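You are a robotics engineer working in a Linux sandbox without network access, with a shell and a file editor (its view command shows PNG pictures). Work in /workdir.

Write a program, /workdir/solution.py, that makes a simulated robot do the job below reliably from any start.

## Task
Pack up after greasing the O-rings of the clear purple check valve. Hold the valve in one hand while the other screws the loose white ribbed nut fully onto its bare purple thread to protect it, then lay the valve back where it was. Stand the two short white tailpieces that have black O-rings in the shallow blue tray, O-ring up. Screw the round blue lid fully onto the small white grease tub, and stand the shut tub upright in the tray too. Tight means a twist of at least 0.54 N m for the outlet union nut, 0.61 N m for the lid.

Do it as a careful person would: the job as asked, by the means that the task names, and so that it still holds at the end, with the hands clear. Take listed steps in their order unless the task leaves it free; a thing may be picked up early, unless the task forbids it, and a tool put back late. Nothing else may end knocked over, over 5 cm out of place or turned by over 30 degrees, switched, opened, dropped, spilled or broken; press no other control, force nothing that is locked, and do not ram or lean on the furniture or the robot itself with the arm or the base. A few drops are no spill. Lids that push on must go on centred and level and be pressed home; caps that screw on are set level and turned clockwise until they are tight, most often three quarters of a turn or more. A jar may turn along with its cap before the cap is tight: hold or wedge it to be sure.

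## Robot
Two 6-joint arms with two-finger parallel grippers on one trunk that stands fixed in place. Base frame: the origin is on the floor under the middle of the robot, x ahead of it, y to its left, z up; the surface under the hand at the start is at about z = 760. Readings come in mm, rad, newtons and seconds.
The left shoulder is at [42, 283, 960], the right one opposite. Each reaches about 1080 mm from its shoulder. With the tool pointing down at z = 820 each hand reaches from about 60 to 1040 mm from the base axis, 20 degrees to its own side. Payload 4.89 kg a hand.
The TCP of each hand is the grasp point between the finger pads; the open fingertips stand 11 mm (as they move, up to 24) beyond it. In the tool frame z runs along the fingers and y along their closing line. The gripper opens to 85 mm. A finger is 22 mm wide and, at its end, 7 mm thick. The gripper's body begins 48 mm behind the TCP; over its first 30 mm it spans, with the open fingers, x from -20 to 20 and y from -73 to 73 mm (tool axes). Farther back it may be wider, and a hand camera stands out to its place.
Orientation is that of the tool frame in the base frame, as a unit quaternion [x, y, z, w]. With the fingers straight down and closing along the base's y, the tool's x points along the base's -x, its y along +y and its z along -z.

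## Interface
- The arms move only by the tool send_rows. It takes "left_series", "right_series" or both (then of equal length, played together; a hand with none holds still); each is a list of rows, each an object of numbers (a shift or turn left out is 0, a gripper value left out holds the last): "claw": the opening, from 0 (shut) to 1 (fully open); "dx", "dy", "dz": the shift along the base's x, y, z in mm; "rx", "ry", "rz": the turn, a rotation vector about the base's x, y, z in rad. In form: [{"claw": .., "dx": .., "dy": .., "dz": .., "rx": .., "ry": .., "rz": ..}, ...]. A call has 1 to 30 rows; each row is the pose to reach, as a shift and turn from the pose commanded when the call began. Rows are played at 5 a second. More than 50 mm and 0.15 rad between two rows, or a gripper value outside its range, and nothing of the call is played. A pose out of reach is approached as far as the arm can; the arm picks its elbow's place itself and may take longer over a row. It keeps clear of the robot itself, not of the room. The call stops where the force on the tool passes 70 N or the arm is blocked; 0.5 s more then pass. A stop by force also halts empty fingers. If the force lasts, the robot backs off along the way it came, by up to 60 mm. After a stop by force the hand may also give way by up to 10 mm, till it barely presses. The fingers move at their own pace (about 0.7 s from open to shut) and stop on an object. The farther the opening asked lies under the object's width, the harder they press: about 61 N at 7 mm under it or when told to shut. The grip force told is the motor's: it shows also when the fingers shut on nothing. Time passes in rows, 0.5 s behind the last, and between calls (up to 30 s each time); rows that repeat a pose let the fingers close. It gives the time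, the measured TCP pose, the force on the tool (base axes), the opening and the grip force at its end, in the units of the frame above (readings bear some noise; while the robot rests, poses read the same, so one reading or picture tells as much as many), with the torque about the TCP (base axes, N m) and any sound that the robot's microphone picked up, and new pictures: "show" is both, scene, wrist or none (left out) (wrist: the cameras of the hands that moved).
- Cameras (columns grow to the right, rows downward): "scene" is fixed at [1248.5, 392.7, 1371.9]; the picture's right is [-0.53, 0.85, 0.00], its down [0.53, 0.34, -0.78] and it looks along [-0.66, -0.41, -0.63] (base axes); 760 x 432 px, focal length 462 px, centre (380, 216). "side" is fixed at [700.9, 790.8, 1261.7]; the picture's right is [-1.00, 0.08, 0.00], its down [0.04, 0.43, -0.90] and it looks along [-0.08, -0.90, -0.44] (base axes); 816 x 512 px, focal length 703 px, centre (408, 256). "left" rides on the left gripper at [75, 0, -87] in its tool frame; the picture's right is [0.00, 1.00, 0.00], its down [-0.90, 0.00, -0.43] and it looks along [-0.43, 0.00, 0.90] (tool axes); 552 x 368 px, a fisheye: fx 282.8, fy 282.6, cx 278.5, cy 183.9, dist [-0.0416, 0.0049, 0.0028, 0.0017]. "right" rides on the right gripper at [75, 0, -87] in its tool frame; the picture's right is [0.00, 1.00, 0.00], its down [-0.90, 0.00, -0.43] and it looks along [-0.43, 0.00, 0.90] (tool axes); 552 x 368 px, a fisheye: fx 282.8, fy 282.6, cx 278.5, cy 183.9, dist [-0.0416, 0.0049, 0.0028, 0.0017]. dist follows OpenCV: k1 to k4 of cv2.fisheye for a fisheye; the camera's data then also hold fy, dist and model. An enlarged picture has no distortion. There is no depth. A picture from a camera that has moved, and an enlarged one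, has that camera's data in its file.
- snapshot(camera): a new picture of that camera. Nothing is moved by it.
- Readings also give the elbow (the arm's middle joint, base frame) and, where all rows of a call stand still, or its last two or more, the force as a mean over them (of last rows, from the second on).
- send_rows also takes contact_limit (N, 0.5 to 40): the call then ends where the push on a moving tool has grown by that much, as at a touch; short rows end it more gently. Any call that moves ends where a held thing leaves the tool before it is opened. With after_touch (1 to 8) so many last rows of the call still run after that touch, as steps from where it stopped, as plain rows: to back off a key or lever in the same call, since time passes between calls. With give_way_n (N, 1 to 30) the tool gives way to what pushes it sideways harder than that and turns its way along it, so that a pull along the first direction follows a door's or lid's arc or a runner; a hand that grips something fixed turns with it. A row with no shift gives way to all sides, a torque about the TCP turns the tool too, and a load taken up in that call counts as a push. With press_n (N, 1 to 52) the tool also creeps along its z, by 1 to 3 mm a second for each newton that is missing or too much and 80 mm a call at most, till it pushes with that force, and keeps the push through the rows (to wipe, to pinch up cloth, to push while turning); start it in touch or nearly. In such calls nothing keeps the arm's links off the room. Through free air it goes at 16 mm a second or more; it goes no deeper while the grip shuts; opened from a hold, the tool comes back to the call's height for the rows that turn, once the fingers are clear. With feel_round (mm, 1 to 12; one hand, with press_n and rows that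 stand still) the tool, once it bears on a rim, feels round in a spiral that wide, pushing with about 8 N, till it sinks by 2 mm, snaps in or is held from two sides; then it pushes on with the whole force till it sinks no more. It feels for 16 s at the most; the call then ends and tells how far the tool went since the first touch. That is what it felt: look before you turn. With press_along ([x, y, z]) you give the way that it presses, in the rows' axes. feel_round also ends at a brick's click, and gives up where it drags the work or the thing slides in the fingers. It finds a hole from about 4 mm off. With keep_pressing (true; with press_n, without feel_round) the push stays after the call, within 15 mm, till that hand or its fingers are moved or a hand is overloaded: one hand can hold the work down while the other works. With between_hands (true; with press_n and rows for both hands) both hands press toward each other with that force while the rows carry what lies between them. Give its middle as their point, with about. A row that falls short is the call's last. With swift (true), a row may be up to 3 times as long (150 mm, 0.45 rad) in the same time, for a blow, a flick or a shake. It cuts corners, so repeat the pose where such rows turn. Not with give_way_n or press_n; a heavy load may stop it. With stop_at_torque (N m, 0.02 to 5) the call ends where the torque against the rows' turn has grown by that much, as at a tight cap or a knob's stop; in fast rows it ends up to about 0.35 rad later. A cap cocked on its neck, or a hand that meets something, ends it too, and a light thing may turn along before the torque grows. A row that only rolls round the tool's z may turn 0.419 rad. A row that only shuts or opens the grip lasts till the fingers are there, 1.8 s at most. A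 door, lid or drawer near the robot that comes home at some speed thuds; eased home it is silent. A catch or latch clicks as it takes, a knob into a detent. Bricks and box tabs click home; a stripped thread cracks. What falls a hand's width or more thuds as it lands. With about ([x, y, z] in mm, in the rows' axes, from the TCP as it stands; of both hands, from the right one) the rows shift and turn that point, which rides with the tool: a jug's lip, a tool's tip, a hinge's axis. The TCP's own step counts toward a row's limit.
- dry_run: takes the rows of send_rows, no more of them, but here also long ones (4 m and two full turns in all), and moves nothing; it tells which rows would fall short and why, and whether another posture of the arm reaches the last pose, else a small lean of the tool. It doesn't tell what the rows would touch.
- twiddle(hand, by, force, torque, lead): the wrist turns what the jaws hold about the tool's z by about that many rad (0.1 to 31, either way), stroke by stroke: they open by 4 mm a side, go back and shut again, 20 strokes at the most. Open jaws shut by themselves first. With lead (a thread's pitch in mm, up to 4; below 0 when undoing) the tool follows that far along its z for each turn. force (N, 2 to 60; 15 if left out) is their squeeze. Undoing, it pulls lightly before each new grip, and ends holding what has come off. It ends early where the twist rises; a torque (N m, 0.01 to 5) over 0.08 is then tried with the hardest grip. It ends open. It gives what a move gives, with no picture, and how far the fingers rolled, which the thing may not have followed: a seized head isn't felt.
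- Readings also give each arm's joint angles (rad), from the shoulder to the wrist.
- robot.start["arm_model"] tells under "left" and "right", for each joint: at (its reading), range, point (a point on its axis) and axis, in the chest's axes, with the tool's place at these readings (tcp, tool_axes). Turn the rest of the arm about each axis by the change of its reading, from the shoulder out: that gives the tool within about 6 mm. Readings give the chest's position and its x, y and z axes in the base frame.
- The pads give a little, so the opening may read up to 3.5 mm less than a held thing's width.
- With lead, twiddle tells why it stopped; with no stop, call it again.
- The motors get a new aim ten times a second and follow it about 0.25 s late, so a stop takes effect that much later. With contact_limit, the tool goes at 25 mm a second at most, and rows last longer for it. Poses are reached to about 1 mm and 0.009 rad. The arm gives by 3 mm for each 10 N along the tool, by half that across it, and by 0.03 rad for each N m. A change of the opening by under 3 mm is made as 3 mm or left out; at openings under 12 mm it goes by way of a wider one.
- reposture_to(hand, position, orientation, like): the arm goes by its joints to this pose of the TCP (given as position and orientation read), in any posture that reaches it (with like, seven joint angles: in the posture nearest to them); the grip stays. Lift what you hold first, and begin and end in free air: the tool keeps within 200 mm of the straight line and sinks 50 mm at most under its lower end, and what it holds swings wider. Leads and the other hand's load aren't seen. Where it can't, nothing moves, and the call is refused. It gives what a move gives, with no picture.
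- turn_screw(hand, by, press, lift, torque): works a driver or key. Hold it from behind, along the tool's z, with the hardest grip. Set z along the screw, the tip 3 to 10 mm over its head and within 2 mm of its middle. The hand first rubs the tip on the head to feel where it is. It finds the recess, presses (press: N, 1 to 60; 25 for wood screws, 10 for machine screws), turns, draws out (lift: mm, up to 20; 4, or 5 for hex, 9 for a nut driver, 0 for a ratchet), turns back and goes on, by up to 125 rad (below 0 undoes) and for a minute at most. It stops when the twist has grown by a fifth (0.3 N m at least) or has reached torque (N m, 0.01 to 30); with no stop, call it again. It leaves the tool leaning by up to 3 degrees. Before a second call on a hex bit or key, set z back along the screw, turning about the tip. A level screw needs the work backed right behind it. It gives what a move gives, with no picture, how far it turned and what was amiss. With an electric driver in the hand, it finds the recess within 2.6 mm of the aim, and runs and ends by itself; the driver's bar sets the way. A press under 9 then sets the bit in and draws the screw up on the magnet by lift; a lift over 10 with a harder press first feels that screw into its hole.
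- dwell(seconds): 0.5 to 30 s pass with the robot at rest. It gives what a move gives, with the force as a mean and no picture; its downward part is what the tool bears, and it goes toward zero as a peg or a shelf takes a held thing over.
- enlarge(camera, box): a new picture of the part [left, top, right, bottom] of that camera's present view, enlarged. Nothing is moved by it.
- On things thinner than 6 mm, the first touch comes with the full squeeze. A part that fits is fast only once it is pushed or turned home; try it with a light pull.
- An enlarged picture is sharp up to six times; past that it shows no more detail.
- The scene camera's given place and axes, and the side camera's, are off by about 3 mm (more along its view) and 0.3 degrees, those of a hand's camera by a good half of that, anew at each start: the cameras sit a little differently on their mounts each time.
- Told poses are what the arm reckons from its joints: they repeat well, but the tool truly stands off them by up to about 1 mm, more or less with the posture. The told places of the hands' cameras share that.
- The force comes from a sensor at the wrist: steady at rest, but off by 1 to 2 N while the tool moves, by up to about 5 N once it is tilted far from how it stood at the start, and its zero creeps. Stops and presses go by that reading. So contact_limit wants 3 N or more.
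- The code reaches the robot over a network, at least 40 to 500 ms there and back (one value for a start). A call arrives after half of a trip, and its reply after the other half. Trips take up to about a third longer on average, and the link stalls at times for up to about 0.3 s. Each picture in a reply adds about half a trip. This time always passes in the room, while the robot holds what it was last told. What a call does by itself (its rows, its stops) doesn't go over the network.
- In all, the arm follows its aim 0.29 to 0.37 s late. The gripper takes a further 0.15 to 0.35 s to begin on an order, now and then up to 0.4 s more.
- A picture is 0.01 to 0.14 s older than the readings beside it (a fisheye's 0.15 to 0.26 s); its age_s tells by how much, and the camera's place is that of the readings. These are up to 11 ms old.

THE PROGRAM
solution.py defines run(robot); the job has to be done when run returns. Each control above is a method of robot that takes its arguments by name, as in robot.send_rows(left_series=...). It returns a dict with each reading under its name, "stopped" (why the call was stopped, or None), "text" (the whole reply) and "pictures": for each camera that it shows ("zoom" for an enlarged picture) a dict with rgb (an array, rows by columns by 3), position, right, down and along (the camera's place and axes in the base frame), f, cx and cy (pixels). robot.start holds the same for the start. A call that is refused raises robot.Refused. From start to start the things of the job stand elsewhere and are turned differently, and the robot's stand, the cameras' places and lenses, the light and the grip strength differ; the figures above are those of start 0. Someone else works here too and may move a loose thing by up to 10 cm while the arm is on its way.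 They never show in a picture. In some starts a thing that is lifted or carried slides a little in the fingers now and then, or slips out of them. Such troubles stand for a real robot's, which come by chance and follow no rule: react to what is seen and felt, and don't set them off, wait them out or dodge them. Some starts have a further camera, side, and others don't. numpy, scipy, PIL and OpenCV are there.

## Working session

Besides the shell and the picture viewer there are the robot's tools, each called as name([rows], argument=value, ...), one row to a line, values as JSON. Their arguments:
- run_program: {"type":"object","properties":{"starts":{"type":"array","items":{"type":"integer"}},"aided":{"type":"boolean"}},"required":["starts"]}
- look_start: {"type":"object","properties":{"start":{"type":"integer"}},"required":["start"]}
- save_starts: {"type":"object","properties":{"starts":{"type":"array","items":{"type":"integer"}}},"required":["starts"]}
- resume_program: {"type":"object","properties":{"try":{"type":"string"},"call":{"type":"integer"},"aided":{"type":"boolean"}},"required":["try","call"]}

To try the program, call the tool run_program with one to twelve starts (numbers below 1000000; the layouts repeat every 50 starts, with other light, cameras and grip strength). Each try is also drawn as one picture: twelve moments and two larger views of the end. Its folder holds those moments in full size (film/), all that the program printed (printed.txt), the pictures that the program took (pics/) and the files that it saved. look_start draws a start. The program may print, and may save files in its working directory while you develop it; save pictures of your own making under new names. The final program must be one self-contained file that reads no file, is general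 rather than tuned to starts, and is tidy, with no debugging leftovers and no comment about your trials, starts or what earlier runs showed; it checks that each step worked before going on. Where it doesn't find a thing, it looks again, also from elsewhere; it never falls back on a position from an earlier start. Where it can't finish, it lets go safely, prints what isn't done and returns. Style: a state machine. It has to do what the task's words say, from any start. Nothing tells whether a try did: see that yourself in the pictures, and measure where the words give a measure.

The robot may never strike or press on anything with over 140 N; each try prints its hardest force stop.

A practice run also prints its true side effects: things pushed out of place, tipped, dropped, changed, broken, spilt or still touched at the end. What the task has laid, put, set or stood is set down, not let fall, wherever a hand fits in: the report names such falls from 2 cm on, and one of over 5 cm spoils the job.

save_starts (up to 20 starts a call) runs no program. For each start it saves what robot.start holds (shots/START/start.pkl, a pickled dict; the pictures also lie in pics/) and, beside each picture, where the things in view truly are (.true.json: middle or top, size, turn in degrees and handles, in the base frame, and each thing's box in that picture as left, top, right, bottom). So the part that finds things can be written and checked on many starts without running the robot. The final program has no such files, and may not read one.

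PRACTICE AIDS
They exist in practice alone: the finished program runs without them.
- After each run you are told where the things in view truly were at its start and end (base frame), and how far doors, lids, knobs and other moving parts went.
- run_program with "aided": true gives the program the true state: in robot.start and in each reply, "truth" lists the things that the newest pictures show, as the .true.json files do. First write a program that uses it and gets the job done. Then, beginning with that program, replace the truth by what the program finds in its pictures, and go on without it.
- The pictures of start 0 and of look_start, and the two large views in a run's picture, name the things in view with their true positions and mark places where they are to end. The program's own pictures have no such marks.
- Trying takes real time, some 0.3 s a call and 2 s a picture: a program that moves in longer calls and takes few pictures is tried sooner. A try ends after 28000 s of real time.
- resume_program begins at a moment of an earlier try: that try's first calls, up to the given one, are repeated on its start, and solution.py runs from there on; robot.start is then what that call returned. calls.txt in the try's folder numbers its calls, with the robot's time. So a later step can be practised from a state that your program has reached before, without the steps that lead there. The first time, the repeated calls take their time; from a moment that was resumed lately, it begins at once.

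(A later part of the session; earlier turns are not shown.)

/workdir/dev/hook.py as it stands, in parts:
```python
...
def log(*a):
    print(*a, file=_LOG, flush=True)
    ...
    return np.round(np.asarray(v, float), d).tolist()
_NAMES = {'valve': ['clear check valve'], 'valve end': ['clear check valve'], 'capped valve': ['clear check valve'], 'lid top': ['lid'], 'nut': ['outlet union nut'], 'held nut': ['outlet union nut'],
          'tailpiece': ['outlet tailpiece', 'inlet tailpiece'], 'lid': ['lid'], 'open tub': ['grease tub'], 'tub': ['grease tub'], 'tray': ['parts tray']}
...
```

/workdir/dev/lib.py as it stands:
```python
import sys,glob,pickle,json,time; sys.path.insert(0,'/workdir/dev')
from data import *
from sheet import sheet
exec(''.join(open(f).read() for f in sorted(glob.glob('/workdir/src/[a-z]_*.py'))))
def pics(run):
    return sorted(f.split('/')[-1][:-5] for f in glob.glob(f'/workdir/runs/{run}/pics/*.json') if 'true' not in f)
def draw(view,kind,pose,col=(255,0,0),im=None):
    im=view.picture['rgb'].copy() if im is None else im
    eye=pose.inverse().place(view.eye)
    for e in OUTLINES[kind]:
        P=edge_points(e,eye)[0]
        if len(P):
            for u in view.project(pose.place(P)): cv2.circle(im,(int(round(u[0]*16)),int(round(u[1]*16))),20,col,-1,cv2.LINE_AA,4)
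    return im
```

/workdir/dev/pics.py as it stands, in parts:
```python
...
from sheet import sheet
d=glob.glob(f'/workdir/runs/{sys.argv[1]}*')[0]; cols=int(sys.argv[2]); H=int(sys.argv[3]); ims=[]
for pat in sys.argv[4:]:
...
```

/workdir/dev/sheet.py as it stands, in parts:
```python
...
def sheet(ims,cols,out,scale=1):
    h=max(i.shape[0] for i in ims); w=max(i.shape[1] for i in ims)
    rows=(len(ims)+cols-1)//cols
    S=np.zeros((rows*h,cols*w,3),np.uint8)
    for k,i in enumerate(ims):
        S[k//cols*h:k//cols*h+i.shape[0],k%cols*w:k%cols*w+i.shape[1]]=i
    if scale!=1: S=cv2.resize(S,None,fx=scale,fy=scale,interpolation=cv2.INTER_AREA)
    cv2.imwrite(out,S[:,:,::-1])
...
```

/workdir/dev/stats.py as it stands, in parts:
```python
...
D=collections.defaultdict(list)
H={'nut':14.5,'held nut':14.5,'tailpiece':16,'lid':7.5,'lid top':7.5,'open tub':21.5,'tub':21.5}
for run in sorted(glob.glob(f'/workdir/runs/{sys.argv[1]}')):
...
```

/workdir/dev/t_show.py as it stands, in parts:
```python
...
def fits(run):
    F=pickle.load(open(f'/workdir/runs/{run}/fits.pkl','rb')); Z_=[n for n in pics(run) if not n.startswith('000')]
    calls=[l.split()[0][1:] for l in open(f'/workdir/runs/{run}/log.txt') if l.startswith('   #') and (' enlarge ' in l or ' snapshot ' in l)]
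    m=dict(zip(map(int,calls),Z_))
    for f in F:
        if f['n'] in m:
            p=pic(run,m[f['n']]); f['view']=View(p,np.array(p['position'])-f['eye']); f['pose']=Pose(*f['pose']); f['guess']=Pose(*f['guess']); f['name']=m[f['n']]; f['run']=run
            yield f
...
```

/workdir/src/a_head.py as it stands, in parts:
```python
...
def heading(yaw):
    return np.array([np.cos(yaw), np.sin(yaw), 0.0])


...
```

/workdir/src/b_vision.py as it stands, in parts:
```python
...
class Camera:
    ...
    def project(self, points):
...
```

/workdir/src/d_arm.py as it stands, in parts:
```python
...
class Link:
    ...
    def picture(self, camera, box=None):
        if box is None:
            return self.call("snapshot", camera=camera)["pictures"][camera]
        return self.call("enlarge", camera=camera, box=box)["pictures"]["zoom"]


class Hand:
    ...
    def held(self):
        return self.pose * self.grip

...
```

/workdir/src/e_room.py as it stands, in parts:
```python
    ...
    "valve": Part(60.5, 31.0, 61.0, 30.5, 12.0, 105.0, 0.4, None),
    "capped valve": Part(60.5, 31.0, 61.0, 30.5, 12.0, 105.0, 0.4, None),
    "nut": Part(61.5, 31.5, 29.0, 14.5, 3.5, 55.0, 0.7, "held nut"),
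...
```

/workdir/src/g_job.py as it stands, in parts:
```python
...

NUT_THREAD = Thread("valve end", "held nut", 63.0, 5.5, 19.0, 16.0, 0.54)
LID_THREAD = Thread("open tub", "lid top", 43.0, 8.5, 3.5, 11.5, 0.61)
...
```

View /workdir/view/a.png

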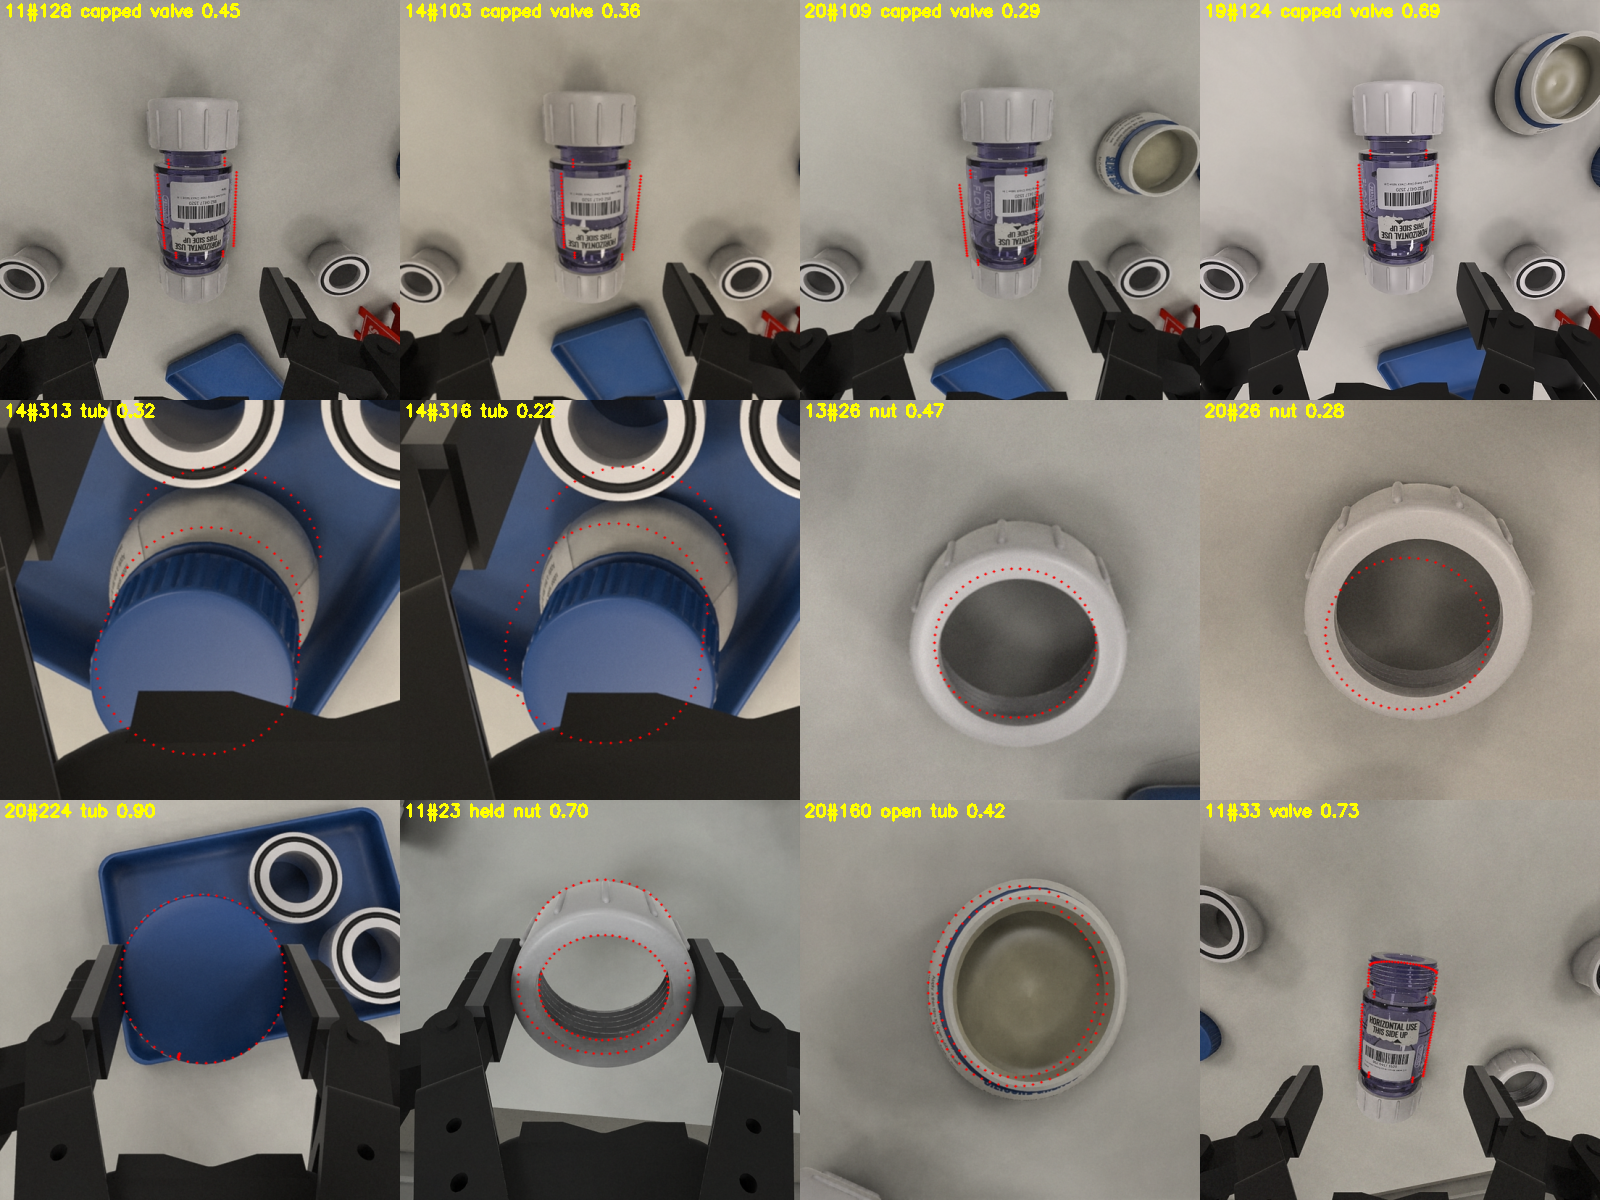

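```bash
cd /workdir/dev && cat > t_roll.py <<'EOF'
from t_show import *
ims=[]
for run in sorted(r.split('/')[-1] for r in glob.glob(f'/workdir/runs/{sys.argv[1]}*')):
    F=list(fits(run)); up=[f['truth']['clear check valve']['yaw'] for f in F if f['kind'] in('valve end','held nut') and f['truth']['clear check valve']['tilt']<20]
    print(run[-2:],up[0],up[-1],end=' | ')
    a=[f for f in F if f['kind']=='valve'][-1]; b=[f for f in F if f['kind']=='capped valve'][0]
    for f in (a,b):
        t=f['truth']['clear check valve']; c=np.array(t['centre']); ax=heading(np.radians(t['yaw']-90)); side=np.cross(Z,ax)
        s,th=np.meshgrid(np.arange(34,-34,-0.5),np.radians(np.arange(-75,75,1.0)),indexing='ij')
        P=c+s[...,None]*ax+30*(np.cos(th)[...,None]*Z-np.sin(th)[...,None]*side)
        im=cv2.remap(f['view'].picture['rgb'],f['view'].project(P).astype(np.float32),None,cv2.INTER_AREA); im[:,75]=(255,0,0)
        cv2.putText(im,run.split('start')[1],(2,12),0,0.45,(255,255,0),1); ims.append(im)
sheet(ims,8,'/workdir/view/a.png')
EOF
python t_roll.py 010
```

```text
10 55.0 51.0 | 11 56.0 54.0 | 12 54.0 51.0 | 13 53.0 44.0 | 14 55.0 52.0 | 15 57.0 49.0 | 16 56.0 52.0 | 17 55.0 49.0 | 18 56.0 48.0 | 19 61.0 57.0 | 20 56.0 49.0 | t9 56.0 52.0 | 
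```

View /workdir/view/a.png

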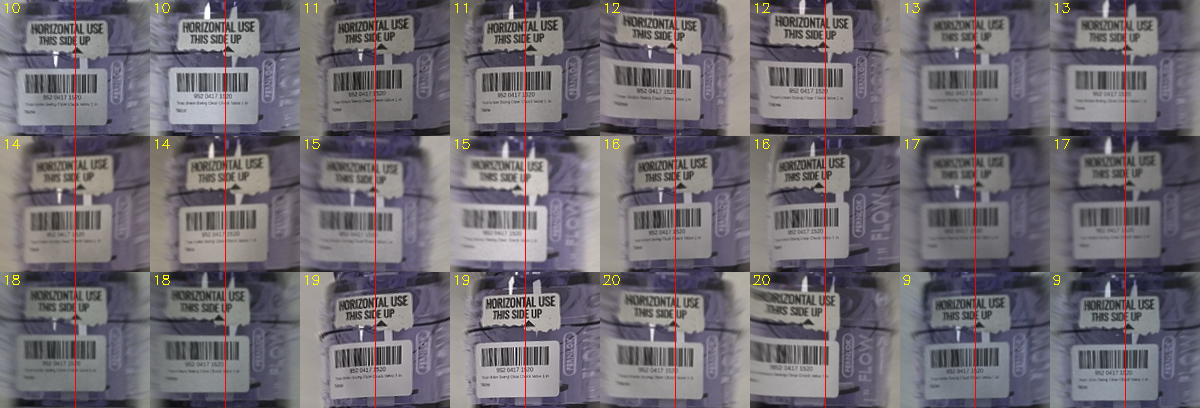

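```bash
cd /workdir && cat > dev/moved.py <<'EOF'
import sys,glob,re,numpy as np
for run in sorted(glob.glob(f'/workdir/runs/{sys.argv[1]}')):
    last={};held={};n=0;out=[];st=''
    try: L=open(run+'/log.txt')
    except: continue
    for l in L:
        if l.startswith('== '): st=l.split()[1]
        m=re.match(r'\s+#(\d+)',l)
        if m: n=int(m[1])
        m=re.match(r'\s+~ (.*?) (\[.*?\]) yaw (\S+) tilt (\S+)(.*)',l)
        if m:
            p=np.array(eval(m[2])); k=m[1]; inh=' in ' in m[5]
            if k in last and not inh and not held[k] and np.linalg.norm(p-last[k])>12 and p[2]<800 and last[k][2]<800: out.append(f'{k}#{n}({st}) {np.linalg.norm(p-last[k]):.0f}mm')
            last[k]=p; held[k]=inh
    if out: print(run.split('/')[-1],out)
EOF
python dev/moved.py '0[01]*'; for n in $(seq 0 39); do [ -f shots/$n/pics/000_side.png ] || echo -n "$n "; done; echo; grep -m3 "~ " runs/010_start9/log.txt
```

```text
      ~ clear check valve [656.0, -90.0, 854.0] yaw 111.0 tilt 90 in left [9.9, -0.2, 0.4]
      ~ clear check valve [620.0, -51.0, 980.0] yaw 56.0 tilt 1 in left [9.7, -0.3, 0.6]
      ~ outlet union nut [827.0, -120.0, 814.0] yaw 45.0 tilt 0 in right [1.9, 0.6, 7.7]
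```

```bash
cd /workdir && for r in runs/0{07,08,09,10}*; do grep "~ " $r/log.txt | awk -v r=$r '{k=$2$3; if(!(k in s)){s[k]=1; if($0 !~ / in /) print r, $0}}' | grep -vE "sign|nut \[.* (7[67]4|775)\.0\] yaw 45" ; done | cut -c6-110 | grep -vE " (8[0-9][0-9]|9[0-9][0-9]|1[0-9]{3})\.0\] yaw" | head -30
```

```text
010_start10       ~ lid [699.0, 103.0, 799.0] yaw -79.0 tilt 0
010_start12       ~ lid [599.0, 4.0, 767.0] yaw 95.0 tilt 0
```

save_starts(starts=[50,51,52,53,54,55,56,57,58,59,1010,2011,30012,400013,500014,600015,700016,800017,900018,999919])

```text
shots/50: start.pkl, pics/000_scene.true.json, pics/000_right.true.json, pics/000_left.true.json, pics/000_side.true.json
shots/51: start.pkl, pics/000_scene.true.json, pics/000_right.true.json, pics/000_left.true.json, pics/000_side.true.json
shots/52: start.pkl, pics/000_scene.true.json, pics/000_right.true.json, pics/000_left.true.json, pics/000_side.true.json
shots/53: start.pkl, pics/000_scene.true.json, pics/000_right.true.json, pics/000_left.true.json, pics/000_side.true.json
shots/54: start.pkl, pics/000_scene.true.json, pics/000_right.true.json, pics/000_left.true.json, pics/000_side.true.json
shots/55: start.pkl, pics/000_scene.true.json, pics/000_right.true.json, pics/000_left.true.json, pics/000_side.true.json
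shots/56: start.pkl, pics/000_scene.true.json, pics/000_right.true.json, pics/000_left.true.json, pics/000_side.true.json
shots/57: start.pkl, pics/000_scene.true.json, pics/000_right.true.json, pics/000_left.true.json, pics/000_side.true.json
shots/58: start.pkl, pics/000_scene.true.json, pics/000_right.true.json, pics/000_left.true.json, pics/000_side.true.json
shots/59: start.pkl, pics/000_scene.true.json, pics/000_right.true.json, pics/000_left.true.json, pics/000_side.true.json
shots/1010: start.pkl, pics/000_scene.true.json, pics/000_right.true.json, pics/000_left.true.json, pics/000_side.true.json
shots/2011: start.pkl, pics/000_scene.true.json, pics/000_right.true.json, pics/000_left.true.json, pics/000_side.true.json
shots/30012: start.pkl, pics/000_scene.true.json, pics/000_right.true.json, pics/000_left.true.json, pics/000_side.true.json
shots/400013: start.pkl, pics/000_scene.true.json, pics/000_right.true.json, pics/000_left.true.json, pics/000_side.true.json
shots/500014: start.pkl, pics/000_scene.true.json, pics/000_right.true.json, pics/000_left.true.json, pics/000_side.true.json
shots/600015: start.pkl, pics/000_scene.true.json, pics/000_right.true.json, pics/000_left.true.json, pics/000_side.true.json
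shots/700016: start.pkl, pics/000_scene.true.json, pics/000_right.true.json, pics/000_left.true.json, pics/000_side.true.json
shots/800017: start.pkl, pics/000_scene.true.json, pics/000_right.true.json, pics/000_left.true.json, pics/000_side.true.json
shots/900018: start.pkl, pics/000_scene.true.json, pics/000_right.true.json, pics/000_left.true.json, pics/000_side.true.json
shots/999919: start.pkl, pics/000_scene.true.json, pics/000_right.true.json, pics/000_left.true.json, pics/000_side.true.json
```

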